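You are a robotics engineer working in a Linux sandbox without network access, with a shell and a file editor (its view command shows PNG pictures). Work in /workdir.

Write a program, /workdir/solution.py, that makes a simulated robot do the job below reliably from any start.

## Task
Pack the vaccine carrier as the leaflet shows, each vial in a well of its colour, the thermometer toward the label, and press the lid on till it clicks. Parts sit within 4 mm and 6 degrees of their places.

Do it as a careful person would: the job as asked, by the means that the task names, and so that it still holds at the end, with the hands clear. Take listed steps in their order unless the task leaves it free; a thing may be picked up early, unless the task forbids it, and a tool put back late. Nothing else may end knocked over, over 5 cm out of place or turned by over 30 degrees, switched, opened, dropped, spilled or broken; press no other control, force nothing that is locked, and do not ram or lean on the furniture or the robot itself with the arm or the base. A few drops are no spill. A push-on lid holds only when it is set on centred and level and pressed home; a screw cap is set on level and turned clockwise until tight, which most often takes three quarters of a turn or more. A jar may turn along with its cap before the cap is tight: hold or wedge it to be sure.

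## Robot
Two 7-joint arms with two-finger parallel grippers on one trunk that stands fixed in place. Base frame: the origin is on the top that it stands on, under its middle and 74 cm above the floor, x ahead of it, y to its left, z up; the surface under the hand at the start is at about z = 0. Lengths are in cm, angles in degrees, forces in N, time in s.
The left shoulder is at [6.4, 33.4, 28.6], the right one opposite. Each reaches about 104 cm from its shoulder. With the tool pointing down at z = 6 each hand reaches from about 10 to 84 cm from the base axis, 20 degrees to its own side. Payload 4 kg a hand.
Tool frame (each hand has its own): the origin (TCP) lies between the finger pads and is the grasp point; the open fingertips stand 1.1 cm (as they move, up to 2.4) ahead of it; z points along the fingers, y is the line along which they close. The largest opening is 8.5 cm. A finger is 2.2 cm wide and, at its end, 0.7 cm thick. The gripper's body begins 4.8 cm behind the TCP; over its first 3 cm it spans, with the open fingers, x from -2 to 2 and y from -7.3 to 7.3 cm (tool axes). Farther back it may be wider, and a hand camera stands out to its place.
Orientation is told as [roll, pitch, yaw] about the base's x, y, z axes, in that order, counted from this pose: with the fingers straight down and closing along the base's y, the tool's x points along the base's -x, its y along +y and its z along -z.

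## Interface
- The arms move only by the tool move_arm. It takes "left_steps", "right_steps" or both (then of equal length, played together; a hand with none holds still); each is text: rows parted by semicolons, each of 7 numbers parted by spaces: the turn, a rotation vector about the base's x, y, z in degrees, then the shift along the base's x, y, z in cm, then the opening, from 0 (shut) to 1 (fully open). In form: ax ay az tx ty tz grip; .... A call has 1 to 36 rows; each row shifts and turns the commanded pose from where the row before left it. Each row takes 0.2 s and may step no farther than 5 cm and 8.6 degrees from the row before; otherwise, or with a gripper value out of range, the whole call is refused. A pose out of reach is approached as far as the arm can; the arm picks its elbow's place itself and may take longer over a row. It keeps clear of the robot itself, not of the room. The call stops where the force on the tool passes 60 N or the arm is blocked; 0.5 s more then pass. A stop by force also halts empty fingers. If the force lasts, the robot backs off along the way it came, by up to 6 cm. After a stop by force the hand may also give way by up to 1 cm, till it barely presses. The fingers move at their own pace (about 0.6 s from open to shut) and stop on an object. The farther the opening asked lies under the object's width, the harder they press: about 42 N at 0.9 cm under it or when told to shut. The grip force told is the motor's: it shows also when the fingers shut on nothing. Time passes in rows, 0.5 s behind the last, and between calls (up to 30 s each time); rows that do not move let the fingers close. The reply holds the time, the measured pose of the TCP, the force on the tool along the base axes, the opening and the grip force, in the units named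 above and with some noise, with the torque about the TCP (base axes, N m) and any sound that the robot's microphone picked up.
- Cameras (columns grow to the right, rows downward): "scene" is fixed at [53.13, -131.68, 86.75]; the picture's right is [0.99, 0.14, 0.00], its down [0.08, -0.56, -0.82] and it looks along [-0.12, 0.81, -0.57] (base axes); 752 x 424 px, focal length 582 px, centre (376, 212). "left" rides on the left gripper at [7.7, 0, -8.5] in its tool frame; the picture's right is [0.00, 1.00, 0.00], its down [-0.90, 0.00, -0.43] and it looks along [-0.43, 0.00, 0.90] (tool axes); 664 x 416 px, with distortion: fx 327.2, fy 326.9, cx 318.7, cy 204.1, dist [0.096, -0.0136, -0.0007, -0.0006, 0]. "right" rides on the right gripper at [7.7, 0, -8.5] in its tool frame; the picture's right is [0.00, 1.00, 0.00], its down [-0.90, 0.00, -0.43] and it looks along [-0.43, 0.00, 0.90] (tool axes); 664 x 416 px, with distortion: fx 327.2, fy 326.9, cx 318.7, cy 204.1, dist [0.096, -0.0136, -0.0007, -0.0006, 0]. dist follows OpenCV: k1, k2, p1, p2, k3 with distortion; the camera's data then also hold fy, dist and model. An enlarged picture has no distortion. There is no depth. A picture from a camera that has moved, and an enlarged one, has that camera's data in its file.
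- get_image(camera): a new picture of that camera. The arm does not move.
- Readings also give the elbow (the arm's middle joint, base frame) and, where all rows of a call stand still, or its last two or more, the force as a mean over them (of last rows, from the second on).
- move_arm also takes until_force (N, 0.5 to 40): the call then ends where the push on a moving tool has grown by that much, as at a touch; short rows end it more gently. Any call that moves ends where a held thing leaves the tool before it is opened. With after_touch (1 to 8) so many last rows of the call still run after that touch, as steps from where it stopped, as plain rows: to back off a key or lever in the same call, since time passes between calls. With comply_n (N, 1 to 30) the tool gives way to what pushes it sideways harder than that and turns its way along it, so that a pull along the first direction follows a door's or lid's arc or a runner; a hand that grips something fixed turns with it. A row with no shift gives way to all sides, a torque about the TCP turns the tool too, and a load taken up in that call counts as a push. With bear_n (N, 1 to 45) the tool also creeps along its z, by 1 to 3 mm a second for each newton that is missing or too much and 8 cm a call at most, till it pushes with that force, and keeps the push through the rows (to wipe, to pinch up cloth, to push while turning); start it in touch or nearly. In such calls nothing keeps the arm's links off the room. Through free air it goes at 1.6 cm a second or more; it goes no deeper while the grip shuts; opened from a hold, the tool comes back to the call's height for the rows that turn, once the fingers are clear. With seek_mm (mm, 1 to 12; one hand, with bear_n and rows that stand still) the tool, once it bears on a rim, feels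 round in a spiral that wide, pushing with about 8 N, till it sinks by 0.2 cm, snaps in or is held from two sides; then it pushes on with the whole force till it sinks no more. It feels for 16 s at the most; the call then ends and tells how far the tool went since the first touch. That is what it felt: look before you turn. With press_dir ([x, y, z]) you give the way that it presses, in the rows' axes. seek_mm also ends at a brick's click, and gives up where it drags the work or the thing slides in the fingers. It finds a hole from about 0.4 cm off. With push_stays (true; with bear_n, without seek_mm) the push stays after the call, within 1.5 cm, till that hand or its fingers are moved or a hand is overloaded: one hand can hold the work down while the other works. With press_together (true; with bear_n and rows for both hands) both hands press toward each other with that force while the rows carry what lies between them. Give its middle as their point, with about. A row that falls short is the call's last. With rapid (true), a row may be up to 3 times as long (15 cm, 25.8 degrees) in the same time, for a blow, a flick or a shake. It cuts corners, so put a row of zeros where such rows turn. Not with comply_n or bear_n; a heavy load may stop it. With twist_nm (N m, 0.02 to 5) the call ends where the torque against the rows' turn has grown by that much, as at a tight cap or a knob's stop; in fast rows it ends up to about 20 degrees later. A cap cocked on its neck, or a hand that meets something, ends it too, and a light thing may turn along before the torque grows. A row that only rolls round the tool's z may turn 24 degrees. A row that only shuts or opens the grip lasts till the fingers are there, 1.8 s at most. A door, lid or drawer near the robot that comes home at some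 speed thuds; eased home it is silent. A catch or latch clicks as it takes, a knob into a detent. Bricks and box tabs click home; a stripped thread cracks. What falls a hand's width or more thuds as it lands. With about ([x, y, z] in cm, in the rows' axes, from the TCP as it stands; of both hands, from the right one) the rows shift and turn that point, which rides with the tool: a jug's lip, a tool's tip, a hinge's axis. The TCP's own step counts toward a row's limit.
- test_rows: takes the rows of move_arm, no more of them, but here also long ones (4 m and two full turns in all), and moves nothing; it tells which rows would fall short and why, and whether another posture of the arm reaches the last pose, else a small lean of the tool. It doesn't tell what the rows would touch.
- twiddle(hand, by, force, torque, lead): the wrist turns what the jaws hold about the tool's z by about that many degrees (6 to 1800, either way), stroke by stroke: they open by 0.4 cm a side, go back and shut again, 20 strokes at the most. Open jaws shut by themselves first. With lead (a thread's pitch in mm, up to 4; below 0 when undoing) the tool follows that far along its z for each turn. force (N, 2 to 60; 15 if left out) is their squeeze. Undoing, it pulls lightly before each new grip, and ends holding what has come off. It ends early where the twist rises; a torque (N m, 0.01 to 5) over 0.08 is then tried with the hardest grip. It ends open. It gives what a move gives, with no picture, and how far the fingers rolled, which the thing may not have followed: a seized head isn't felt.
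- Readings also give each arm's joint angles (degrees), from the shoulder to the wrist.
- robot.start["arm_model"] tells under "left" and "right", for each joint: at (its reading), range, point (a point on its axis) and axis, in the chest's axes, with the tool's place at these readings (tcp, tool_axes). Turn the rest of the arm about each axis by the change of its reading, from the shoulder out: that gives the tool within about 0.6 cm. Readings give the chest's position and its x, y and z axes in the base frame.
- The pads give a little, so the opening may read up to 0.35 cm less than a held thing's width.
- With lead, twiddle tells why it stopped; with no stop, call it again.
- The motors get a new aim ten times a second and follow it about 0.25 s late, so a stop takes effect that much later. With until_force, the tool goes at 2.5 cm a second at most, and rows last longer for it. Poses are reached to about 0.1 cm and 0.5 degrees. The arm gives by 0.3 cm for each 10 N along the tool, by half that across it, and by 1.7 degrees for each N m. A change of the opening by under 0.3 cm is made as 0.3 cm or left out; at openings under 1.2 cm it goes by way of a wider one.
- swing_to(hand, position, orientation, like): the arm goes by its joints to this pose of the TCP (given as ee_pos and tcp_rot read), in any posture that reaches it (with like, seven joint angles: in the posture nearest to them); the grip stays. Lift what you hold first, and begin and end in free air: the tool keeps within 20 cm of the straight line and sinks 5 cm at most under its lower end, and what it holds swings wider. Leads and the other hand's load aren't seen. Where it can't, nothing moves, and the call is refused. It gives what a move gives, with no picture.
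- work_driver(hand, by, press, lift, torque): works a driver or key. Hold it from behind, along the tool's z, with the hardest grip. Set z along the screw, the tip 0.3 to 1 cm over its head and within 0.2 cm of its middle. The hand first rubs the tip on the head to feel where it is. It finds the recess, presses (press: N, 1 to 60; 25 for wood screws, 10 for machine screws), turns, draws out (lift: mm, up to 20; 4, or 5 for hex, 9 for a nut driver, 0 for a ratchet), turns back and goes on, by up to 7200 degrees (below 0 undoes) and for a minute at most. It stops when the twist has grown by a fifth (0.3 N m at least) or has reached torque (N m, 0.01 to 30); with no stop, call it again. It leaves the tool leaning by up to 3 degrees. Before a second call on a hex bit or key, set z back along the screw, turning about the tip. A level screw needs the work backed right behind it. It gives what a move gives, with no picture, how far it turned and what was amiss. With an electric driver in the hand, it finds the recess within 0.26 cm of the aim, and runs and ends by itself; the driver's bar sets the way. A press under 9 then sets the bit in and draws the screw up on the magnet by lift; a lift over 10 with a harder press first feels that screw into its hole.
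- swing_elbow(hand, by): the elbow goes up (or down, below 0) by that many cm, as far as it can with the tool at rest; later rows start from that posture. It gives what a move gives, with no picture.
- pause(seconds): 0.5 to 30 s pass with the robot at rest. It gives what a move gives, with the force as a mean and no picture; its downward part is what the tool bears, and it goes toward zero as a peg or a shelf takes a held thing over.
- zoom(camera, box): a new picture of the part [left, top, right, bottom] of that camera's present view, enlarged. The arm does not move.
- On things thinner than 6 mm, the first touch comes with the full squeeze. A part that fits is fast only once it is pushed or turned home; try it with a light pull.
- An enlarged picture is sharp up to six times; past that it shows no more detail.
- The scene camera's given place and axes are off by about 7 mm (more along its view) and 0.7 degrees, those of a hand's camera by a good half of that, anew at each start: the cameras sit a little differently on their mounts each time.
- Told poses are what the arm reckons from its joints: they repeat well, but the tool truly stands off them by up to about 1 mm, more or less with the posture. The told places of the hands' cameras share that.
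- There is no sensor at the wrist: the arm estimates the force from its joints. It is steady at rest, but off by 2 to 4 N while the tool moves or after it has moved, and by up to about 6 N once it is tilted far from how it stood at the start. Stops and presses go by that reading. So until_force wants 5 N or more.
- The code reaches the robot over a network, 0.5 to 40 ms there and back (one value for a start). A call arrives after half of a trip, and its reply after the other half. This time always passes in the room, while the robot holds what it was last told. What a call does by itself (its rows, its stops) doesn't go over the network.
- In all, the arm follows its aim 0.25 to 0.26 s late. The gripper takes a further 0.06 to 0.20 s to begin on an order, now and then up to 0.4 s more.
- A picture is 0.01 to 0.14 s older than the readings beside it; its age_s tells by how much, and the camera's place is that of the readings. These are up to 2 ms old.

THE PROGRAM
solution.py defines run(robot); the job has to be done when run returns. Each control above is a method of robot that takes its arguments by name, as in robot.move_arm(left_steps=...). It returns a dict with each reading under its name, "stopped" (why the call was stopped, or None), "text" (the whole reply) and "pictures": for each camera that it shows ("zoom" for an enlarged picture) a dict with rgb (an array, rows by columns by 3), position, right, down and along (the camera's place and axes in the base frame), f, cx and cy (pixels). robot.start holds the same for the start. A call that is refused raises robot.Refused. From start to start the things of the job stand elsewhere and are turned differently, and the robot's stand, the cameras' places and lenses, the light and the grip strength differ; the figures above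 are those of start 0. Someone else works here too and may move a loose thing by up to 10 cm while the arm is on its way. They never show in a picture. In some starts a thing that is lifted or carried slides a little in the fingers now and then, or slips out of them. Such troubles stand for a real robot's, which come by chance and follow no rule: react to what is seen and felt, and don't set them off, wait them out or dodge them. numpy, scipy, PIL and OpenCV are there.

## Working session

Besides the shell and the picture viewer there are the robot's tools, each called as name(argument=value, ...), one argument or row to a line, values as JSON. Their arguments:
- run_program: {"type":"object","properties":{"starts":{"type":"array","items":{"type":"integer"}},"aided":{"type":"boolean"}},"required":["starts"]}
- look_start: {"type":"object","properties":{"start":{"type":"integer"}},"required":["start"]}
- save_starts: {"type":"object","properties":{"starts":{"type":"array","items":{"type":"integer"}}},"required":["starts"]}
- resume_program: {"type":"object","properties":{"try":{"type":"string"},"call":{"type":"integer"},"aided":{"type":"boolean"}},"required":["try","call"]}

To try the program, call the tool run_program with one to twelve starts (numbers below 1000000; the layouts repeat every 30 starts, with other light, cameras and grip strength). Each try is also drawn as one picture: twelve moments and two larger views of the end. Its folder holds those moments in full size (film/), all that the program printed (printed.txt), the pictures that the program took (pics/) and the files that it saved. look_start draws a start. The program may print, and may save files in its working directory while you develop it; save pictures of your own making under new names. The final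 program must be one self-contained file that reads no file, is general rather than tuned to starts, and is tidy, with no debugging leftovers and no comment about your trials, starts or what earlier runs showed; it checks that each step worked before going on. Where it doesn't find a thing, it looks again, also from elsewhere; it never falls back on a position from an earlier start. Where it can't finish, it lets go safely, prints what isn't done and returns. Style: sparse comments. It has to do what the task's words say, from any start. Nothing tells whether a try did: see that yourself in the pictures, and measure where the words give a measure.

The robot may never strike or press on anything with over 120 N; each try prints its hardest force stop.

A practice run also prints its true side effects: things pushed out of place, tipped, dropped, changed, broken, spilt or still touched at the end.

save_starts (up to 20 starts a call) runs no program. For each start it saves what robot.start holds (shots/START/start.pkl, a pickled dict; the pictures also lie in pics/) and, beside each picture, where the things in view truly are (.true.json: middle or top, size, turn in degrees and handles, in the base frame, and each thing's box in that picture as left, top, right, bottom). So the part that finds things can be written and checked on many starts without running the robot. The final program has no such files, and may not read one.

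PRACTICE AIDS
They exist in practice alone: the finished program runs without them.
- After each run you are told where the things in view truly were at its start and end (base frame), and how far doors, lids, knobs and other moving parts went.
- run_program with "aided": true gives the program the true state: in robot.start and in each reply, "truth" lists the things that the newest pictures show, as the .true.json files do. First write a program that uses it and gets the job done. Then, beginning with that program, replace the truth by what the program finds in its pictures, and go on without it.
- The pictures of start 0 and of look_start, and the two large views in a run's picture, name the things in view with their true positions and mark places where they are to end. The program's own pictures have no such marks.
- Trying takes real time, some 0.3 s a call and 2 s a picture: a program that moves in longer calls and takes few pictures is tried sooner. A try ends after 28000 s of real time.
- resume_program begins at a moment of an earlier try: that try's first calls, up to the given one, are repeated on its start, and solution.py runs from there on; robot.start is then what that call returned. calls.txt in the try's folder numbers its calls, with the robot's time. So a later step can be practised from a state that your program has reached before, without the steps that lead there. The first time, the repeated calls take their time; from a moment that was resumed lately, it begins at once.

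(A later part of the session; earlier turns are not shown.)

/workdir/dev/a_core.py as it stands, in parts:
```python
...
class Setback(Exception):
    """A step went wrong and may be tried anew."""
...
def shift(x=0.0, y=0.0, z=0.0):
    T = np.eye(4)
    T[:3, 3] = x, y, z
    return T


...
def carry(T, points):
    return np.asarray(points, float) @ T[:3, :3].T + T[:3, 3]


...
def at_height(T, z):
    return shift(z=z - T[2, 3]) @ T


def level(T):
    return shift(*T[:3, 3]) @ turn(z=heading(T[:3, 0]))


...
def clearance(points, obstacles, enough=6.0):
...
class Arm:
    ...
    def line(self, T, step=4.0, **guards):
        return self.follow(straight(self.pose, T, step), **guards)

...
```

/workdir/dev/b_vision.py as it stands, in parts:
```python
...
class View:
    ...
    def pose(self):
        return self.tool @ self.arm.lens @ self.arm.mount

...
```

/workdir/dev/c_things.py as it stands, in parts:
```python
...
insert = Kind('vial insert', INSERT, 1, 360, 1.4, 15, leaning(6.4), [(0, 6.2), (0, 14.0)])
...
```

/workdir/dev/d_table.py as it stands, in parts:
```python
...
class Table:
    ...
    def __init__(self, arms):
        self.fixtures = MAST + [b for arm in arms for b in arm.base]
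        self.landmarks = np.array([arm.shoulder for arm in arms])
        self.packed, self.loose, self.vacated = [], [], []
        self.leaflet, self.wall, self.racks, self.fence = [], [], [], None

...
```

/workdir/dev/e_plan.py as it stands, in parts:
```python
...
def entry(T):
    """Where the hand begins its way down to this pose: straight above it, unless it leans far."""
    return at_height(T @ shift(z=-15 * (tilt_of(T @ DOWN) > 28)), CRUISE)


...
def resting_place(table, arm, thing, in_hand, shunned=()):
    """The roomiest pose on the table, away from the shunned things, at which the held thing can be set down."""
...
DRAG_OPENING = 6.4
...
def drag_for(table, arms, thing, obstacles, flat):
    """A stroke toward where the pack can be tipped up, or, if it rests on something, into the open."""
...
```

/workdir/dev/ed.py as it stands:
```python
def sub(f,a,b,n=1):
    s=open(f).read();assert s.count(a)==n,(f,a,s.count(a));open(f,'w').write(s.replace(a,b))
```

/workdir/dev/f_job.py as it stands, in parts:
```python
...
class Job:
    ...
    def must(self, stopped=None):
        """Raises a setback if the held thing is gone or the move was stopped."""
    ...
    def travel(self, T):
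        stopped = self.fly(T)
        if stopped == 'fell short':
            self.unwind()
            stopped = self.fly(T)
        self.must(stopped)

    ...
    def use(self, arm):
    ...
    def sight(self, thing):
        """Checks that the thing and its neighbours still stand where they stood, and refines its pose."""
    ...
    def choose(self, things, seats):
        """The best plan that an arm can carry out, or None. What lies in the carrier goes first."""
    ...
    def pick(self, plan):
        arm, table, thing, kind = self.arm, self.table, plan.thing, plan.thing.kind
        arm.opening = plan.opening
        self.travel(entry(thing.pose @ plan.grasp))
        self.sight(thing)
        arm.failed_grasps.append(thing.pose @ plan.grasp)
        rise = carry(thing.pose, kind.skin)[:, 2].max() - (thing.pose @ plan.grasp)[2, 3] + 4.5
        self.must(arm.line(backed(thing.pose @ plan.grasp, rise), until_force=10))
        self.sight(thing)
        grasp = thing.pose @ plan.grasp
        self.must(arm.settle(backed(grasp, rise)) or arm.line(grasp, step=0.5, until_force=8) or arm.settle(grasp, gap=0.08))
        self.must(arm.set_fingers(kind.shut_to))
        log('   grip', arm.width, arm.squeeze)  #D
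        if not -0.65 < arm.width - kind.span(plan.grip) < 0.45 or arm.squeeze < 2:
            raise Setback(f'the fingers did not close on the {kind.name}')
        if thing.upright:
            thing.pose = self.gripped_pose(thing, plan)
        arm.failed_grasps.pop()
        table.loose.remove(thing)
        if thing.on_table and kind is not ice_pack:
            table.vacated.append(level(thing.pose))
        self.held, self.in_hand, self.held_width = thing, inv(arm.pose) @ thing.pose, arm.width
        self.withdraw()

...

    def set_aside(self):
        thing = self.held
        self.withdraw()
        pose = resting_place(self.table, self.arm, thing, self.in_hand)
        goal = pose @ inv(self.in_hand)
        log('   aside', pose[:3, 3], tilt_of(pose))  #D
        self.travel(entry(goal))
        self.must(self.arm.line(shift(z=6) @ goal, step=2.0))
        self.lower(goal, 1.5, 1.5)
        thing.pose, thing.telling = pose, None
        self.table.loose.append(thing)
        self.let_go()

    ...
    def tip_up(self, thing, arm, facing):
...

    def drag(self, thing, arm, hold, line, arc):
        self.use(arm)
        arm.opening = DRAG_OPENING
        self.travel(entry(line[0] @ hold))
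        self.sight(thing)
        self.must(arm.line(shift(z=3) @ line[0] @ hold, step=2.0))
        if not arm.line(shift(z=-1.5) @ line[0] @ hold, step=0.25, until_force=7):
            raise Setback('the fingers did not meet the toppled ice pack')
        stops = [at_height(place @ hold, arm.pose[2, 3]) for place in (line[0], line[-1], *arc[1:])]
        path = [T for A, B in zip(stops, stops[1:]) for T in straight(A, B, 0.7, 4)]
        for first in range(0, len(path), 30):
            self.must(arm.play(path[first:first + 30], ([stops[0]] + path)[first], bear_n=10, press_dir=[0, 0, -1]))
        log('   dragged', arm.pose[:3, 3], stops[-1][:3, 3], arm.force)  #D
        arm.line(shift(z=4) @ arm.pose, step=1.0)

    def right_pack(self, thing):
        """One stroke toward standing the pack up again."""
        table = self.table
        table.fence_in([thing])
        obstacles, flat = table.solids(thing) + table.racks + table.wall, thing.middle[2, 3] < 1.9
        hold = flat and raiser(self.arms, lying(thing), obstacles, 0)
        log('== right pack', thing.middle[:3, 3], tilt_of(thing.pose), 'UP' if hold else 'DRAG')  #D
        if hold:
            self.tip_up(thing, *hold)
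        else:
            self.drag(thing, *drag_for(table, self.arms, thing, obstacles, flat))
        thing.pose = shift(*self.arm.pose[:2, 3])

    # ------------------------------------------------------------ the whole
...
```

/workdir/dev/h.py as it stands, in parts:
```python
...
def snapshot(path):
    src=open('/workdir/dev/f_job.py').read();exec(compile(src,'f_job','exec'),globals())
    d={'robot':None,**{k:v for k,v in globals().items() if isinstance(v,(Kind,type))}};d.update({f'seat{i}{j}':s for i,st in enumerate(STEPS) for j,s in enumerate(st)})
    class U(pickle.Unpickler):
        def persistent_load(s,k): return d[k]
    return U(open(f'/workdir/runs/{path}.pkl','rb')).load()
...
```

```bash
cd /workdir/dev; cat b_vision.py z_dev.py build.py ed.py; cat t44.py t45.py
```

```text
# ---------------------------------------------------------------- seeing

def ramp(x, low, high):
    return np.clip((x - low) / (high - low), 0, 1)


def colour_maps(rgb, table):
    """How much each pixel looks like each paint, judged against the colour of the table."""
    tone = np.log(rgb / table + 0.03)
    red, blue = tone[..., 0] - tone[..., 1] + 0.04, tone[..., 2] - tone[..., 1] - 0.05
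    return {
        'ice': ramp(-red, 0.04, 0.15) * ramp(blue, -0.1, -0.03) * ramp(-blue, -0.36, -0.24) * ramp(tone[..., 2], -1.2, -0.9),
        'blue': ramp(blue, 0.18, 0.38) * ramp(-red, 0.05, 0.2),
        'red': ramp(red, 0.25, 0.65),
        'green': ramp(np.minimum(-red, -blue), 0.1, 0.32),
        'yellow': ramp(-blue, 0.2, 0.5) * ramp(red, -0.2, -0.05) * ramp(-red, -0.55, -0.4),
        'light': tone.min(2) / 0.5,
        'dark': -np.clip(tone.max(2), -0.9, 0.1) / 0.4}


def sample(image, pixels):
    return cv2.remap(image, pixels.astype(np.float32), None, cv2.INTER_LINEAR, borderValue=0)


def commonest(pixels):
    colour = np.median(pixels, axis=0)
    for share in (0.4, 0.25, 0.15):
        off = np.abs(np.log((pixels + 1) / colour)).max(1)
        colour = np.median(pixels[off <= max(share, np.percentile(off, 10))], axis=0)
    return colour.astype(np.float32)


class View:
    def __init__(self, picture, arm):
        self.arm, self.tool, self.raw = arm, arm.pose, picture['rgb']
        self.focal = np.array([picture['f'], picture.get('fy', picture['f'])])
        self.centre = np.array([picture['cx'], picture['cy']]) - 0.5
        self.dist = np.array(picture.get('dist', np.zeros(5)), float)
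        self.rgb = cv2.GaussianBlur(self.raw.astype(np.float32), (0, 0), 0.7)
        if arm.table_colour is None:
            arm.table_colour = commonest(self.rgb[:280:4, ::4].reshape(-1, 3))
        self.paint = colour_maps(self.rgb, arm.table_colour)
        fingers = [carry(self.tool, hull) for hull in finger_hulls(arm.width)]
        self.clear = self.without(np.ones(self.raw.shape[:2], np.float32), fingers, 5 if arm.calibrated else 25)

    def without(self, mask, hulls, margin):
        rest = np.ones_like(mask)
        for hull in hulls:
            cv2.fillConvexPoly(rest, cv2.convexHull(self.project(hull).astype(np.int32)), 0)
        return mask * cv2.erode(rest, np.ones((margin, margin), np.uint8))

    @property
    def pose(self):
        return self.tool @ self.arm.lens @ self.arm.mount

    @property
    def eye(self):
        return self.pose[:3, 3]

    def project(self, points):
        q = carry(inv(self.pose), points)
        x, y = np.moveaxis(np.clip(q[..., :2] / np.maximum(q[..., 2:], 1e-3), -1.6, 1.6), -1, 0)
        k1, k2, p1, p2, k3 = self.dist
        r = x * x + y * y
        gain = 1 + r * (k1 + r * (k2 + r * k3))
        bent = [x * gain + 2 * p1 * x * y + p2 * (r + 2 * x * x), y * gain + p1 * (r + 2 * y * y) + 2 * p2 * x * y]
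        return np.stack(bent, -1) * self.focal + self.centre

    def rays(self, pixels):
        flat = cv2.undistortPoints(((pixels - self.centre) / self.focal)[:, None], np.eye(3), self.dist)[:, 0]
        return unit(np.column_stack([flat, np.ones(len(flat))]) @ self.pose[:3, :3].T)

    def shows(self, points, solids=()):
        shown = sample(self.clear, self.project(points)[None])[0] > 0.99
        solids = [s for s in solids if not s.hole]
        if solids:
            shown &= hits(solids, self.eye, unit(points - self.eye)).min(0) > np.linalg.norm(points - self.eye, axis=1) - 0.6
        return shown

    def bounds(self, shape, points, out, others):
        """At which of these outline points the shape's colour is to be seen ending."""
        others = [s for s in others if s is not shape and not s.hole]
        if not others:
            return np.ones(len(points), bool)
        rays = unit(np.vstack([points - 0.1 * out, points + 0.25 * out]) - self.eye)
        inside, outside = np.split(hits([shape, *others], self.eye, rays), 2, axis=1)
        alike = np.array([s.colour == shape.colour for s in others])
        depth = np.linalg.norm(points - self.eye, axis=1)
        covered = inside[1:][~alike].min(0, initial=np.inf) < np.minimum(inside[0], depth) - 0.05
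        behind = outside[1:].min(0)
        merged = np.isinf(behind) if shape.hole else alike[outside[1:].argmin(0)] & np.isfinite(behind)
        return ~covered & ~merged & (behind > depth - 0.6)

    def outline(self, shape):
        """Points along the block's silhouette, and unit vectors that point out of it."""
        cloud = shape.hull()
        q = carry(inv(self.pose), cloud)
        flat = self.focal * q[:, :2] / np.maximum(q[:, 2:], 1.0)
        ring = cv2.convexHull(flat.astype(np.float32), returnPoints=False).ravel()
        ring = np.append(ring, ring[0])
        length = np.cumsum([0, *np.linalg.norm(np.diff(flat[ring], axis=0), axis=1) + 1e-6])
        count = int(np.clip(length[-1] / 4, 16, 160))
        at = np.interp((np.arange(count) + 0.5) / count * length[-1], length, np.arange(len(ring)))
        a, b = cloud[ring[at.astype(int)]], cloud[ring[at.astype(int) + 1]]
        out = unit(np.cross(unit(a - self.eye), unit(b - a)))
        out *= np.sign(out @ (self.eye - shape.pose[:3, 3]))[:, None]
        return a + (at % 1)[:, None] * (b - a), out

    def likeness(self, shape, pixels, inner):
        """How much the pixels look like the shape. A dark face is told from shadows by its own tone,
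        and a raised one by being lighter than its sides and the shade around them."""
        if shape.colour == 'raised':
            tone = np.median(sample(self.rgb, self.project(carry(shape.pose, 0.3 * np.eye(3)))[None])[0].sum(1))
            return ramp(sample(self.rgb, pixels).sum(2) / (tone + 1), 0.85, 1.0)
        if shape.colour != 'dark':
            return sample(self.paint[shape.colour], pixels)
        tone = sample(self.rgb, inner[None])[0]
        tone = (tone + np.median(tone, axis=0)) / 2
        off = np.abs(np.log((sample(self.rgb, pixels) + 5) / (tone[:, None] + 5))).max(2)
        return np.exp(-(off / 0.2) ** 2) * ramp(sample(self.paint['dark'], inner[None]).T, 0.1, 0.5)

    def edges(self, shapes, solids, reach):
        """For the visible outline points of the coloured shapes: point, outward direction, cm to
        the nearest fitting edge in the picture (NaN for none) and pixels per cm."""
        found = [np.zeros((0, 8))]
        for shape in (s for s in shapes if s.colour):
            points, out = self.outline(shape)
            shown = self.shows(points)
            if shape.colour == 'dark':
                # Where the side below a dark face shows, the two cannot be told apart.
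                shown &= out @ shape.pose[:3, 2] > -0.07
            if shown.any():
                shown &= self.bounds(shape, points, out, [*shapes, *solids])
            if not shown.any():
                continue
            points, out = points[shown], out[shown]
            at = self.project(points)
            step = (self.project(points + 0.01 * out) - at) / 0.01
            scale = np.linalg.norm(step, axis=1)
            span = max(3, int(reach * np.median(scale)))
            offsets = np.arange(-span - 2, span + 2.1, 0.5)
            pixels = at[:, None] + offsets[:, None] * unit(step)[:, None]
            paint, clear = self.likeness(shape, pixels, self.project(points - 1.3 * out)), sample(self.clear, pixels) > 0.99
            drop = (paint[:, :-8] - paint[:, 8:]) * (-1 if shape.hole else 1) * clear[:, :-8] * clear[:, 8:]
            slope = np.linalg.norm(gaussian_filter1d(sample(self.rgb, pixels), 1.0, axis=1, order=1), axis=2)
            before, peak, after = slope[:, 3:-5], slope[:, 4:-4], slope[:, 5:-3]
            merit = np.minimum(drop, 0.8) * (peak >= np.maximum(before, after)) * peak ** 0.3 * (drop > 0.3)
            best = (merit / (1 + (offsets[4:-4] / span) ** 2)).argmax(1)
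            pick = np.arange(len(best)), best
            bend = np.minimum(before[pick] - 2 * peak[pick] + after[pick], -1e-6)
            gap = (offsets[4 + best] + 0.25 * (before[pick] - after[pick]) / bend) / scale
            found.append(np.column_stack([points, out, np.where(merit[pick] > 0, gap, np.nan), scale]))
        return np.vstack(found)


def painted(colour, patch, half, views, solids, facing=0.3):
    """For each view that sees it, how much the rectangle round this pose's z axis shows the paint."""
    points = carry(patch, [[x * half[0], y * half[1], 0] for x, y in itertools.product(np.linspace(-1, 1, 9), repeat=2)])
    shares = []
    for view in views:
        shown = view.shows(points, solids)
        if unit(view.eye - patch[:3, 3]) @ patch[:3, 2] > facing and shown.mean() > 0.4:
            shares.append(sample(view.paint[colour], view.project(points[shown])[None]).mean())
    return shares


def twist(x):
    return shift(*x[:3]) @ turn(*x[3:])


def leverage(edges, frame):
    """How far each outline point moves outward for a unit twist in this frame."""
    points, out = carry(inv(frame), edges[:, :3]), edges[:, 3:6] @ frame[:3, :3]
    return np.hstack([out, np.radians(np.cross(points, out))])


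def solve(rows, edges, so_far, doubt, reach):
    """The robust least-squares step that closes the gaps; `doubt` is the spread of each unknown."""
    good = ~np.isnan(edges[:, 6])
    rows, gap, scale = rows[good], edges[good, 6], edges[good, 7]
    stiffness, step = 1 / np.square(np.maximum(doubt, 1e-5)), np.zeros(len(doubt))
    for share in (1.0, 0.6, 0.4, 0.25, 0.25):
        miss = (gap - rows @ step) * scale / np.maximum(0.7, share * reach * scale)
        weighted = rows.T * (scale / (1 + miss ** 2)) ** 2
        step = np.linalg.solve(weighted @ rows + np.diag(stiffness), weighted @ gap - stiffness * so_far)
    return step


def agreeing(edges):
    return np.abs(edges[:, 6] * edges[:, 7]) < np.maximum(1.3, 0.06 * edges[:, 7])


@dataclass
class Fit:
    pose: np.ndarray
    seen: np.ndarray
    agreed: np.ndarray

    @property
    def support(self):
        return self.agreed.sum() / max(self.seen.sum(), 12)

    @property
    def weight(self):
        return self.agreed.sum() / (self.seen.sum() + 30)


REACHES = (1.2, 0.8, 0.5, 0.25, 0.12, 0.1)


def fit(shapes, pose, views, doubt, solids=(), frame=None, reaches=REACHES):
    """Moves the shapes, by twists in `frame`, until their outlines lie on the pictures' edges."""
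    frame = level(pose) if frame is None else frame
    x, T = np.zeros(6), pose
    for reach in reaches:
        edges = np.vstack([view.edges(placed(shapes, T), solids, reach) for view in views])
        x += solve(leverage(edges, frame @ shift(*x[:3])), edges, x, np.array(doubt), reach)
        T = frame @ twist(x) @ inv(frame) @ pose
    last = [view.edges(placed(shapes, T), solids, 0.1) for view in views]
    return Fit(T, np.array([len(e) for e in last]), np.array([agreeing(e).sum() for e in last]))


def calibrate(arm, shapes, pose, views, solids):
    """Finds how the camera truly sits on the hand from views of one standing thing."""
    x, doubt = np.zeros(12), np.array([3, 3, 0, 0, 0, 10, 0.4, 0.4, 0.4, 0.7, 0.7, 0.7])
    for reach in REACHES:
        edges = [view.edges(placed(shapes, pose @ twist(x[:6])), solids, reach) for view in views]
        rows = np.vstack([np.hstack([leverage(e, pose @ shift(*x[:3])), -leverage(e, view.pose)]) for e, view in zip(edges, views)])
        x += solve(rows, np.vstack(edges), x, doubt, reach)
        arm.mount = twist(x[6:])
    return fit(shapes, pose @ twist(x[:6]), views, STANDING, solids, reaches=REACHES[-2:])


STANDING, TUMBLED = (3, 3, 0, 0, 0, 20), (3, 3, 2, 20, 20, 20)
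CELL = 0.4


def stencil(shape, size):
    """Weights that answer to the block's footprint against the strip around it."""
    corners = (shape.hull()[:, :2] / CELL + size // 2) * 16
    inside = cv2.fillConvexPoly(np.zeros((size, size), np.uint8), cv2.convexHull(corners.astype(np.int32)), 1, shift=4)
    around = cv2.dilate(inside, cv2.getStructuringElement(cv2.MORPH_ELLIPSE, (5, 5))) - inside
    return (inside / inside.sum() - around / around.sum()).astype(np.float32) * (-1 if shape.hole else 1)


def likely_places(shapes, views, middle, radius, yaws, count, solids=()):
    """Where, and how turned, these shapes would best explain the colours that the solids leave unexplained."""
    shapes = [s for s in shapes if s.colour and np.ptp(s.hull()[:, :2], axis=0).min() > 0.1]
    ticks = np.arange(-radius, radius, CELL)
    x, y = np.meshgrid(middle[0] + ticks, middle[1] + ticks)
    plans = []
    for shape in shapes:
        top = np.stack([x, y, np.full_like(x, middle[2] + shape.hull()[:, 2].max())], -1)
        known = [s.hull() for s in solids if s.colour == shape.colour and not s.hole]
        layers = sum(sample(np.dstack([np.clip(view.paint[shape.colour], 0, 1) * free, free]), view.project(top))
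                     for view in views for free in [view.without(view.clear, known, 5)])
        plans.append(layers[..., 0] / (layers[..., 1] + 0.3))
    size = 2 * int(max(np.linalg.norm(s.hull()[:, :2], axis=1).max() for s in shapes) / CELL + 4) + 1
    scores = np.array([sum(cv2.filter2D(plan, -1, stencil(s.moved(turn(z=yaw)), size)) for s, plan in zip(shapes, plans))
                       for yaw in yaws]) / len(shapes)
    best, places = scores.max(0), []
    while len(places) < count and best.max() > 0.08:
        row, column = np.unravel_index(best.argmax(), best.shape)
        places.append(shift(x[row, column], y[row, column], middle[2]) @ turn(z=yaws[scores[:, row, column].argmax()]))
        cv2.circle(best, (int(column), int(row)), 5, 0, -1)
    return places


def landmarks(views):
    """Points of printed detail, placed in space by matching them between pictures."""
    sift, matcher, marked, points = cv2.SIFT_create(900), cv2.BFMatcher(), [], [np.zeros((0, 3))]
    for view in views:
        keys, marks = sift.detectAndCompute(cv2.cvtColor(view.raw, cv2.COLOR_RGB2GRAY), view.clear.astype(np.uint8))
        if len(keys) > 2:
            marked.append((view.eye, view.rays(np.array([k.pt for k in keys])), marks))
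    for (p, rays_p, marks_p), (q, rays_q, marks_q) in itertools.combinations(marked, 2):
        pairs = [(m.queryIdx, m.trainIdx) for m, n in matcher.knnMatch(marks_p, marks_q, k=2) if m.distance < 0.8 * n.distance]
        if pairs:
            u, v = rays_p[[i for i, _ in pairs]], rays_q[[j for _, j in pairs]]
            across = np.cross(u, v)
            sine = np.linalg.norm(across, axis=1) + 1e-9
            depth = (np.cross(q - p, v) * across).sum(1) / sine ** 2
            points.append((p + depth[:, None] * u)[(np.abs(across @ (q - p)) < 0.25 * sine) & (sine > 0.12) & (depth > 10)])
    return np.vstack(points)

import pickle, time, traceback, sys, io
LOG = []
CALLS = [0]
def log(*a):
    with open('log.txt', 'a') as f:
        print(*[np.round(x.astype(float), 2).tolist() if isinstance(x, np.ndarray) else round(float(x), 2) if isinstance(x, (float, np.floating)) else x for x in a], file=f)
def err(kind, pose):
    ts = [t for t in LOG[-1]['truth'] or [] if kind.name in t['name'] and 'rack' not in t['name']]
    if not ts: return ''
    c = carry(pose, [0, 0, kind.height / 2]); t = min(ts, key=lambda t: np.linalg.norm(c - t['centre']))
    return 'e' + str((c - t['centre']).round(2).tolist() + [round(float(wrap(heading(pose[:3, 0]) - t['yaw'], kind.period)), 1)] * (kind.period > 15)).replace(' ', '')
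def _look(self):
    reply = self.robot.get_image(camera=self.side)
    pic = dict(reply['pictures'][self.side]); pic['rgb'] = None
    tag = sys._getframe(1).f_code.co_name
    LOG.append(dict(tag=tag, cam=self.side, pic=pic, png=cv2.imencode('.png', reply['pictures'][self.side]['rgb'])[1], truth=reply.get('truth'), pose=self.pose.copy(), width=self.width, lens=self.lens, mount=self.mount.copy(), table=self.table_colour))
    log('  #%d' % (len(LOG) - 1), tag, 'cpu', time.process_time(), 'call', CALLS[0], self.joints[:3].round())
    v = View(reply['pictures'][self.side], self); v.truth = reply.get('truth'); v.entry = LOG[-1]
    return v
Arm.look = _look
class Counted:
    def __init__(s, r): s._r = r; s.start = r.start; s.Refused = r.Refused
    def __getattr__(s, n):
        def f(**k):
            CALLS[0] += 1; r = getattr(s._r, n)(**k); s.last = r; return r
        return f
def _named(robot):
    d = {'robot': robot, **{k: v for k, v in globals().items() if isinstance(v, Kind) or isinstance(v, type) and v.__module__ == __name__}}
    d.update({f'seat{i}{j}': s for i, st in enumerate(STEPS) for j, s in enumerate(st)}); return d
def snap(job):
    ids = {id(v): k for k, v in _named(job.arm.robot).items()}
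    class P(pickle.Pickler):
        def persistent_id(s, o): return ids.get(id(o))
    P(open(f'job{CALLS[0]}.pkl', 'wb')).dump(job); log('-- snapshot', CALLS[0])
def unsnap(robot, path):
    d = _named(robot)
    class U(pickle.Unpickler):
        def persistent_load(s, k): return d[k]
    return U(open(path, 'rb')).load()
if 'Job' in globals():
    _advance = Job.advance
    def advance(self, seats):
        snap(self); _advance(self, seats)
    Job.advance = advance
_run = run
def run(robot):
    robot = Counted(robot)
    if 'fresh' in globals().get('RESUME', ''):
        robot.start['arm_model'] = {s: {'point': [[0, 0, 0], [6.4, y, 0.05]]} for s, y in (('left', 33.4), ('right', -33.4))}
        robot.start.update(robot.pause(seconds=0.5)); robot.start['pictures'] = {s: robot.get_image(camera=s)['pictures'][s] for s in ('left', 'right')}
        Job.get_ready = lambda s: None; CALLS[0] += int(RESUME.split('fresh')[-1][:-4])
    elif 'RESUME' in globals():
        job = unsnap(robot, RESUME); CALLS[0] = int(RESUME.split('job')[-1][:-4]); job.get_ready = lambda: None
        for arm in job.arms: arm.__dict__.setdefault('failed_grasps', [])
        globals().get('tweak', lambda job: 0)(job)
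        def make(cls, robot): return job
        Job.__new__ = make; Job.__init__ = lambda s, r: None
        del job.get_ready; Job.get_ready = lambda s: None
    try: _run(robot)
    except Exception:
        log(traceback.format_exc()); raise
    finally: pickle.dump(LOG, open('log.pkl', 'wb'))
import sys,re
final='--final' in sys.argv
names=[a for a in sys.argv[1:] if not a.startswith('-')] or ['d_table','e_plan','f_job']
res=[a[2:] for a in sys.argv[1:] if a.startswith('-r')]   # -r041_start7/job210
parts=['a_core','b_vision','c_things']+names+([] if final else ['z_dev'])
s=''.join(open(f'/workdir/dev/{p}.py').read() for p in parts)
if res: s+=f"RESUME='/workdir/runs/{res[0]}.pkl'\n"
if final: s=''.join(l for l in s.splitlines(True) if not l.rstrip().endswith('#D'))
compile(s,'solution','exec')
open('/workdir/solution.py','w').write(s);print(len(s.splitlines()),'lines')
def sub(f,a,b,n=1):
    s=open(f).read();assert s.count(a)==n,(f,a,s.count(a));open(f,'w').write(s.replace(a,b))
from t32 import *
import time
for snap in('046_start35/job342','045_start5/job488'):
    j=snapshot(snap);tb=j.table
    if '35' in snap:
        th=Thing(ice_pack,shift(50.2,4.6,1.4)@turn(z=50)@turn(x=90)@inv(ice_pack.middle));tb.loose.append(th)
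        L=load('046_start35');th.pose=right_way_up(ice_pack,th.pose,[vw(L[i]) for i in range(42,66) if vw(L[i]).shows(th.middle[None,:3,3])[0]],tb.solids(th)).pose
    th=[t for t in tb.loose if t.kind is ice_pack][0];tb.fence_in([th]);obs=tb.solids(th)+tb.racks+tb.wall;t0=time.time()
    plot(j,th,'m2.png' if '35' in snap else 'm3.png')
    print(sum(1 for _ in drags(tb,lying(th),obs)))
    for k in range(4):
        flat=th.middle[2,3]<1.9
        if flat and raiser(j.arms,lying(th),obs,0): print('UP');break
        try: a,G,arc=drag_for(tb,j.arms,th,obs,flat);print(a.side,len(arc),arc[-1][:2,3],heading(arc[0][:3,0]),heading(arc[-1][:3,0]),tilt_of(G@DOWN),time.time()-t0)
        except Setback as e: print(e,time.time()-t0);break
        th.pose=arc[-1]@inv(lying(th))@shift(z=1.4-th.middle[2,3])@th.pose
mont(['m2.png','m3.png'],2,'m1.png',.8)
from t27 import *
from t32 import plot
def solve_it(tb,arms,th):
    r='';tb.fence_in([th]);tb.loose.append(th)
    for k in range(10):
        obs=tb.solids(th)+tb.racks+tb.wall
        x=raiser(arms,lying(th),obs,0)
        if x: return r+'UP'+x[0].side[0]
        x=drag_for(tb,arms,th,obs,True)
        if x:
            arm,G,arc=x;r+=f'{arm.side[0]}{len(arc)},';th.pose=arc[-1]@inv(lying(th))@th.pose;continue
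        for t in sorted((t for t in tb.loose if t is not th and not t.regripped),key=lambda t:clearance(carry(th.pose,ice_pack.skin),t.solids,30)):
            W=plans(tb,arms,[t],[])
            if W: break
        else: return r+'STUCK'
        p=W[0];tb.loose.remove(t);p.arm.width=t.kind.width;old=t.pose;t.pose=resting_place(tb,p.arm,t,inv(p.grasp),[th]);t.regripped=True;tb.loose.append(t);r+=f'[{t.kind.name[:4]} {spread(old,t.pose):.0f}]'
    return r+'OUT'
for s in map(int,sys.argv[1:]):
    rng=np.random.default_rng(s);out=[];t0=time.time()
    tb,arms,C=scene(s)
    for p in [t for t in tb.loose if t.kind is ice_pack and t.pose[2,3]<.2 and t.pose[1,3]>-36]:
      for side in(1,-1):
        tb,arms,C=scene(s);tb.loose=[t for t in tb.loose if t.kind is not ice_pack];tb.packed+=[Thing(ice_pack,tb.place_of(x)) for x in STEPS[0][:3]]
        for n in range(200):
            P=at_height(p.pose,0)@turn(z=rng.normal(0,10))@shift(rng.normal(0,1.5),side*rng.uniform(1,6),1.4)@turn(x=-90*side)@inv(ice_pack.middle)
            if clearance(carry(P,ice_pack.skin),tb.solids()+tb.racks,0)>-.2: break
        else: continue
        th=Thing(ice_pack,P);print(s,p.pose[:2,3].round(),side,solve_it(tb,arms,th),f'{time.time()-t0:.0f}s',flush=True);plot(types.SimpleNamespace(table=tb),th,f'/tmp/p{s}_{side}.png')
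```

```bash
cd /workdir/dev; cat > /tmp/e1.py <<'EOF'
import sys; sys.path.insert(0,'/workdir/dev')
from ed import sub
f='f_job.py'
sub(f,"""        if thing.on_table and kind is not ice_pack:
            table.vacated.append(level(thing.pose))
""","")
sub('d_table.py',"self.packed, self.loose, self.vacated = [], [], []","self.packed, self.loose = [], []")
sub(f,"""    def drag(self, thing, arm, hold, line, arc):
        self.use(arm)
        arm.opening = DRAG_OPENING
        self.travel(entry(line[0] @ hold))
        self.sight(thing)
        self.must(arm.line(shift(z=3) @ line[0] @ hold, step=2.0))
        if not arm.line(shift(z=-1.5) @ line[0] @ hold, step=0.25, until_force=7):
            raise Setback('the fingers did not meet the toppled ice pack')
        stops = [at_height(place @ hold, arm.pose[2, 3]) for place in (line[0], line[-1], *arc[1:])]
""","""    def drag(self, thing, arm, hold, places):
        self.use(arm)
        arm.opening = DRAG_OPENING
        self.travel(entry(places[0] @ hold))
        self.sight(thing)
        self.must(arm.line(shift(z=3) @ places[0] @ hold, step=2.0))
        if not arm.line(shift(z=-1.5) @ places[0] @ hold, step=0.25, until_force=7):
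            raise Setback('the fingers did not meet the toppled ice pack')
        stops = [at_height(place @ hold, arm.pose[2, 3]) for place in (*places[:-1:2], places[-1])]
""")
sub(f,"""        if hold:
            self.tip_up(thing, *hold)
        else:
            self.drag(thing, *drag_for(table, self.arms, thing, obstacles, flat))
        thing.pose = shift(*self.arm.pose[:2, 3])
""","""        stroke = hold or drag_for(table, self.arms, thing, obstacles, flat)
        if not stroke:
            return self.make_room(thing)
        (self.tip_up if hold else self.drag)(thing, *stroke)
        thing.pose = shift(*self.arm.pose[:2, 3])
""")
sub(f,"""    def right_pack(self, thing):
""","""    def make_room(self, thing):
        \"\"\"Moves the nearest neighbour of a pack that is boxed in.\"\"\"
        skin = carry(thing.pose, thing.kind.skin)
        for other in sorted(self.table.loose, key=lambda other: clearance(skin, other.solids, 30)):
            plan = other is not thing and other.upright and self.choose([other], [])
            if plan:
                self.pick(plan)
                return self.set_aside([thing])
        raise Setback('the toppled ice pack is boxed in')

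    def right_pack(self, thing):
""")
sub(f,"    def set_aside(self):","    def set_aside(self, shunned=()):")
sub(f,"resting_place(self.table, self.arm, thing, self.in_hand)","resting_place(self.table, self.arm, thing, self.in_hand, shunned)")
EOF
python3 /tmp/e1.py; grep -n "vacated\|regripped" *.py | grep -v "^t[0-9]"; cat t27.py t32.py h.py | head -120
```

```text
c_things.py:112:    regripped: bool = False
e_plan.py:74:                    if not thing.regripped:
f_job.py:431:            plan.thing.regripped = True
t_drop.py:10:            tb.vacated=[np.eye(4)]
from t9 import *
def scene(s):
    tb,arms,C=world(s);st=layout(s);tb.racks=[RACK[0].moved(tpose(t)) for t in st if 'rack' in t['name']]
    F=tb.leaflet[0].pose@shift(z=16);tb.wall=[block(240,40,-40,60,y=22).moved(level(F))]
    return tb,arms,C
if __name__=='__main__':
  for s in map(int,sys.argv[1:]):
    tb,arms,C=scene(s);rng=np.random.default_rng(s);packs=[t for t in tb.loose if t.kind is ice_pack];tb.loose=[t for t in tb.loose if t not in packs]
    tb.packed+=[Thing(ice_pack,tb.place_of(x)) for x in STEPS[0][:3]];out=[];t0=time.time()
    for p in packs:
      for side in(1,-1):
        racked=p.pose[2,3]>.2
        if racked: continue
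        P=at_height(p.pose,0)@turn(z=rng.normal(0,8))@shift(rng.normal(0,1),side*rng.uniform(4,8),4.0 if racked else 1.4)@turn(x=-90*side)@inv(ice_pack.middle)
        th=Thing(ice_pack,P);obs=tb.solids()+tb.racks+tb.wall
        if clearance(carry(P,ice_pack.skin),tb.solids(),0)<-.2 or (not racked and clearance(carry(P,ice_pack.skin),tb.racks,0)<-.2): continue
        r=('R' if racked else str(p.pose[:2,3].round().astype(int).tolist()).replace(' ',''))+':'
        keep=tb.landmarks;tb.fence_in([th])
        for k in range(5):
            flat=th.middle[2,3]<1.9;x=flat and raiser(arms,lying(th),obs,0)
            if x: r+='UP'+x[0].side[0];break
            try: arm,G,arc=drag_for(tb,arms,th,obs,flat)
            except Setback: r+='BOXED';break
            r+=f'{arm.side[0]}{len(arc)},';th.pose=arc[-1]@inv(lying(th))@shift(z=1.4-th.middle[2,3])@th.pose
        out.append(r);tb.landmarks=keep
    print(s,f'{time.time()-t0:.0f}s',' '.join(out),flush=True)
from h import *
import glob,sys
def plot(j,th,fn='m1.png'):
    tb=j.table;im=np.full((700,700,3),255,np.uint8);P=lambda p:np.stack([350-(p[...,1]+20)*6,600-p[...,0]*6],-1).astype(np.int32)
    for bs,c in((tb.wall,(200,200,200)),(tb.solids(),(0,0,0)),(tb.racks,(0,0,255)),(th.solids,(255,0,0))):
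        for b in bs:
            h=b.hull();cv2.polylines(im,[cv2.convexHull(P(h))],True,c,1)
    cv2.polylines(im,[cv2.convexHull(P(tb.landmarks))],True,(0,160,0),1)
    L=lying(th);cv2.arrowedLine(im,P(L[:3,3]),P(carry(L,[8,0,0])),(255,0,0),2);cv2.imwrite(fn,im)
if __name__=='__main__':
  fs=sorted(glob.glob(f'/workdir/runs/{sys.argv[1]}/job*.pkl'),key=lambda f:int(f.split('job')[-1][:-4]))
  for f in fs[1:4]:
    j=snapshot(f[14:-4]);tb=j.table;th=[t for t in tb.loose if not t.upright][0];tb.fence_in([th]);tb.racks=tb.racks[:1];obs=tb.solids(th)+tb.racks+tb.wall
    print(f[-10:],th.middle[:3,3].round(1),[(r.pose[:2,3].round(1),round(heading(r.pose[:3,0]))) for r in tb.racks],[round(clearance(carry(lying(th),FOOTPRINT),o,9),1) for o in(tb.racks,tb.leaflet,tb.wall)],tb.overreach(th.middle[None,:3,3]))
    try: a,G,line,arc=drag_for(tb,j.arms,th,obs,True);print(len(line),line[-1][:2,3],len(arc),heading(line[-1][:3,0]),heading(arc[-1][:3,0]),tilt_of(G@DOWN))
    except Setback as e: print(e)
  plot(j,th)
import os,pickle,types
log=lambda *a:None
for f in('a_core','b_vision','c_things','d_table','e_plan'): exec(compile(open(f'/workdir/dev/{f}.py').read(),f,'exec'))
from mont import mont
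def load(run): return pickle.load(open(f'/workdir/runs/{run}/log.pkl','rb'))
def tpose(t): return shift(*t['centre'][:2],t['foot_top_z'][0])@turn(z=t['yaw'])
class FakeArm:
    def __init__(s,table): s.mount=np.eye(4);s.calibrated=True;s.table_colour=table
    def view(s,e):
        if 'pose' not in e:
            r=e['read'];T=shift(*r[e['cam']+'_ee_pos']);T[:3,:3]=Rotation.from_euler('xyz',r[e['cam']+'_tcp_rot'],degrees=True).as_matrix();e['pose']=T@DOWN;e['width']=r[e['cam']+'_grip_width']
        s.lens=e.get('lens',getattr(s,'lens',inv(e['pose'])@camera_pose(e['pic'])))
        if 'png' in e: e['pic']['rgb']=cv2.imdecode(e['png'],1)
        s.pose=e['pose'];s.width=e['width'];v=View(e['pic'],s);v.e=e;return v
def fake(L,cam='right'):
    a=FakeArm(np.median([np.median(e['pic']['rgb'][:240].reshape(-1,3),0) for e in L if e['cam']==cam and e['tag'] in('survey','carrier')],0).astype(np.float32));return a
def draw(v,shapes,solids=(),zoom=1,reach=.1,crop=None):
    im=v.raw[...,::-1].copy();m=v.clear<.5;im[m]=im[m]//2+np.array([60,0,60],np.uint8)
    im=cv2.resize(im,None,fx=zoom,fy=zoom,interpolation=cv2.INTER_CUBIC)
    E=v.edges(shapes,solids,reach)
    if len(E):
        uv=(v.project(E[:,:3])+.5)*zoom
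        for p,ok,g in zip(uv,agreeing(E),E[:,6]): cv2.circle(im,(int(p[0]),int(p[1])),1,(0,255,0) if ok else (0,0,255) if np.isnan(g) else (0,255,255),-1)
        if crop:
            c=((uv.min(0)+uv.max(0))/2).astype(int);h=int(max((uv.max(0)-uv.min(0)).max()/2+10,crop/2))
            im=cv2.resize(cv2.getRectSubPix(im,(2*h,2*h),(float(c[0]),float(c[1]))),(crop,crop),interpolation=cv2.INTER_AREA)
    elif crop: im=cv2.resize(im,(crop,crop))
    return im
SH={'ice pack':PACK,'vial insert':INSERT,'vaccine vial':vial('red'),'diluent vial':vial('green'),'thermometer':THERMOMETER,'foam pad':FOAM,'carrier lid':LID,'vaccine carrier':CARRIER}
def snapshot(path):
    src=open('/workdir/dev/f_job.py').read();exec(compile(src,'f_job','exec'),globals())
    d={'robot':None,**{k:v for k,v in globals().items() if isinstance(v,(Kind,type))}};d.update({f'seat{i}{j}':s for i,st in enumerate(STEPS) for j,s in enumerate(st)})
    class U(pickle.Unpickler):
        def persistent_load(s,k): return d[k]
    return U(open(f'/workdir/runs/{path}.pkl','rb')).load()
def vw(e):
    a=FakeArm(e['table']);a.mount=e['mount'];return a.view(e)
```

```bash
cd /workdir/dev; sed -i 's/try: a,G,arc=drag_for(tb,j.arms,th,obs,flat);/try: a,G,arc=drag_for(tb,j.arms,th,obs,flat);/; s/except Setback as e/except TypeError as e/' t44.py; python3 t44.py; ls /workdir/runs/046_start35/*.pkl; grep -n "snapshot\|SETBACK\|== " /workdir/runs/046_start35/log.txt | head -40; cat sm.py chk.py
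```

```text
1043
cannot unpack non-iterable NoneType object 1.2916390895843506
27035
right 15 [48.90522444 -4.65382652] 137.37769525619706 -147.62230474380294 0.0 1.7733633518218994
cannot unpack non-iterable NoneType object 2.7494359016418457
/workdir/runs/046_start35/job127.pkl
/workdir/runs/046_start35/job208.pkl
/workdir/runs/046_start35/job293.pkl
/workdir/runs/046_start35/job342.pkl
/workdir/runs/046_start35/job36.pkl
/workdir/runs/046_start35/job391.pkl
/workdir/runs/046_start35/job440.pkl
/workdir/runs/046_start35/job489.pkl
/workdir/runs/046_start35/job538.pkl
/workdir/runs/046_start35/job587.pkl
/workdir/runs/046_start35/job644.pkl
/workdir/runs/046_start35/job66.pkl
/workdir/runs/046_start35/job693.pkl
/workdir/runs/046_start35/job742.pkl
/workdir/runs/046_start35/job791.pkl
/workdir/runs/046_start35/job840.pkl
/workdir/runs/046_start35/job889.pkl
/workdir/runs/046_start35/job99.pkl
/workdir/runs/046_start35/log.pkl
30:-- snapshot 36
31:== plan ice pack [50.27, -16.2, 0.47] right 5.45 0 lean 0 0.0 tilt 0.0 
46:-- snapshot 66
47:== plan ice pack [59.07, -24.35, 0.36] right 5.45 0 lean 0 0.0 tilt 0.0 
53:SETBACK the foam pad is not where it was
92:-- snapshot 99
93:== plan ice pack [58.97, -24.35, 0.48] right 5.45 0 lean 0 0.0 tilt 0.0 
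108:-- snapshot 127
109:== plan ice pack [47.43, 2.0, 0.14] right 5.17 0 lean 0 0.0 tilt 0.0 
118:SETBACK the ice pack slipped out of the fingers
192:-- snapshot 208
193:== plan ice pack [61.73, -42.83, 0.16] right 5.02 0 lean 12 0.0 tilt 0.0 
206:SETBACK the ice pack slipped out of the fingers
270:-- snapshot 293
271:SETBACK no ice pack is to be seen
323:-- snapshot 342
324:SETBACK no ice pack is to be seen
375:-- snapshot 391
376:SETBACK no ice pack is to be seen
430:-- snapshot 440
431:SETBACK no ice pack is to be seen
484:-- snapshot 489
485:SETBACK no ice pack is to be seen
537:-- snapshot 538
538:SETBACK no ice pack is to be seen
589:-- snapshot 587
590:SETBACK no ice pack is to be seen
660:-- snapshot 644
661:SETBACK no ice pack is to be seen
713:-- snapshot 693
714:SETBACK no ice pack is to be seen
766:-- snapshot 742
767:SETBACK no ice pack is to be seen
818:-- snapshot 791
819:SETBACK no ice pack is to be seen
873:-- snapshot 840
874:SETBACK no ice pack is to be seen
926:-- snapshot 889
927:SETBACK no ice pack is to be seen
# summary of logs: sm.py NNN
import sys,glob,re
for d in sorted(glob.glob(f'/workdir/runs/{sys.argv[1]}_*'),key=lambda d:int(d.split('start')[-1])):
    L=open(d+'/log.txt').read().splitlines();out=[];cur='';n=0;last=''
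    for l in L:
        if l.startswith('  #'): last=l.split()[0]
        if l.startswith('== plan'):
            cur=l[8:13].strip();n=0
            if ' left ' in l or 'STAGE' in l: out.append(cur+(':L' if ' left ' in l else '')+(':stage' if 'STAGE' in l else ''))
        if l.startswith('   in hand'):
            n+=1
            if n>1: out.append(f'{cur}:retry{last}')
        if l.startswith('SETBACK'): out.append(f'[{l[8:70]} {last}]')
        if l.startswith('   dropped'): out.append(l[3:70])
        if l.startswith('Traceback'): out.append('CRASH '+L[-2])
        if l.startswith('   press') and ('False' in l): out.append('nosnap')
        m=re.search(r'TRUE e\[(.*)\]',l)
        if m:
            v=[float(x) for x in m[1].split(',')]
            if (v[0]**2+v[1]**2)**.5>.3 or abs(v[2])>.25 or (len(v)>3 and abs(v[3])>3): out.append(f'{cur}:OFF{v}')
    print(d.split('start')[-1],' '.join(out))
# true offsets from the seats at the last picture in which each is seen
from h import *
import glob,sys
for d in sorted(glob.glob(f'/workdir/runs/{sys.argv[1]}_*'),key=lambda d:int(d.split('start')[-1])):
    L=load(d.split('/')[-1]);R={}
    for e in L:
        c=[t for t in e['truth'] or [] if t['name']=='vaccine carrier']
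        if not c: continue
        C=tpose(c[0])
        for i,step in enumerate(STEPS[:5]):
            for j,s in enumerate(step):
                P=C@(STEPS[1][0].pose if s.holder is insert else np.eye(4))@s.pose;m=(P@s.kind.middle)[:3,3]
                for t in e['truth']:
                    if t['name']==s.kind.name and np.linalg.norm(m-t['centre'])<1.3:
                        R[i,j]=(np.linalg.norm((m-t['centre'])[:2]),max(t.get('tilt',0),abs(wrap(t['yaw']-heading(P[:3,0]),s.kind.period))*(s.kind.period>15)))
    print(d.split('start')[-1],len(R),' | '.join(' '.join(f'{R[k][0]:.2f}'+(f'({R[k][1]:.0f})' if R[k][1]>2.5 else '') for k in sorted(R) if k[0]==i) for i in range(5)))
```

View /workdir/dev/m1.png

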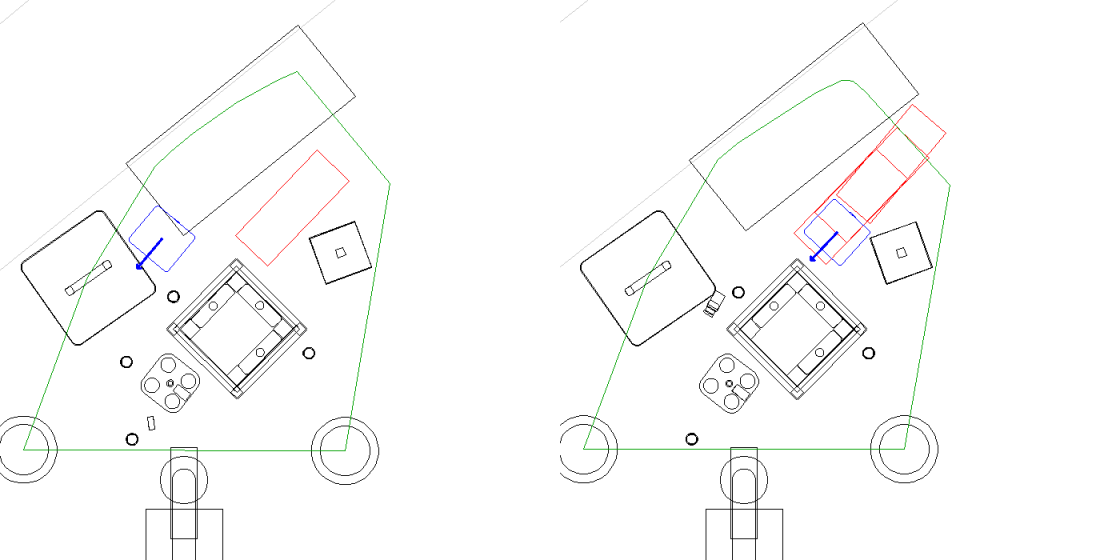

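```bash
cd /workdir/dev; ls /workdir/runs/046_start35/ /workdir/runs/046_start35/film | head -60
```

```text
/workdir/runs/046_start35/:
calls.txt
film
film.png
job127.pkl
job208.pkl
job293.pkl
job342.pkl
job36.pkl
job391.pkl
job440.pkl
job489.pkl
job538.pkl
job587.pkl
job644.pkl
job66.pkl
job693.pkl
job742.pkl
job791.pkl
job840.pkl
job889.pkl
job99.pkl
log.pkl
log.txt
pics
printed.txt
solution.py

/workdir/runs/046_start35/film:
00_0s.png
01_39s.png
02_110s.png
03_209s.png
04_320s.png
05_537s.png
06_771s.png
07_1055s.png
08_1458s.png
09_1836s.png
10_2163s.png
11_2417s.png
```

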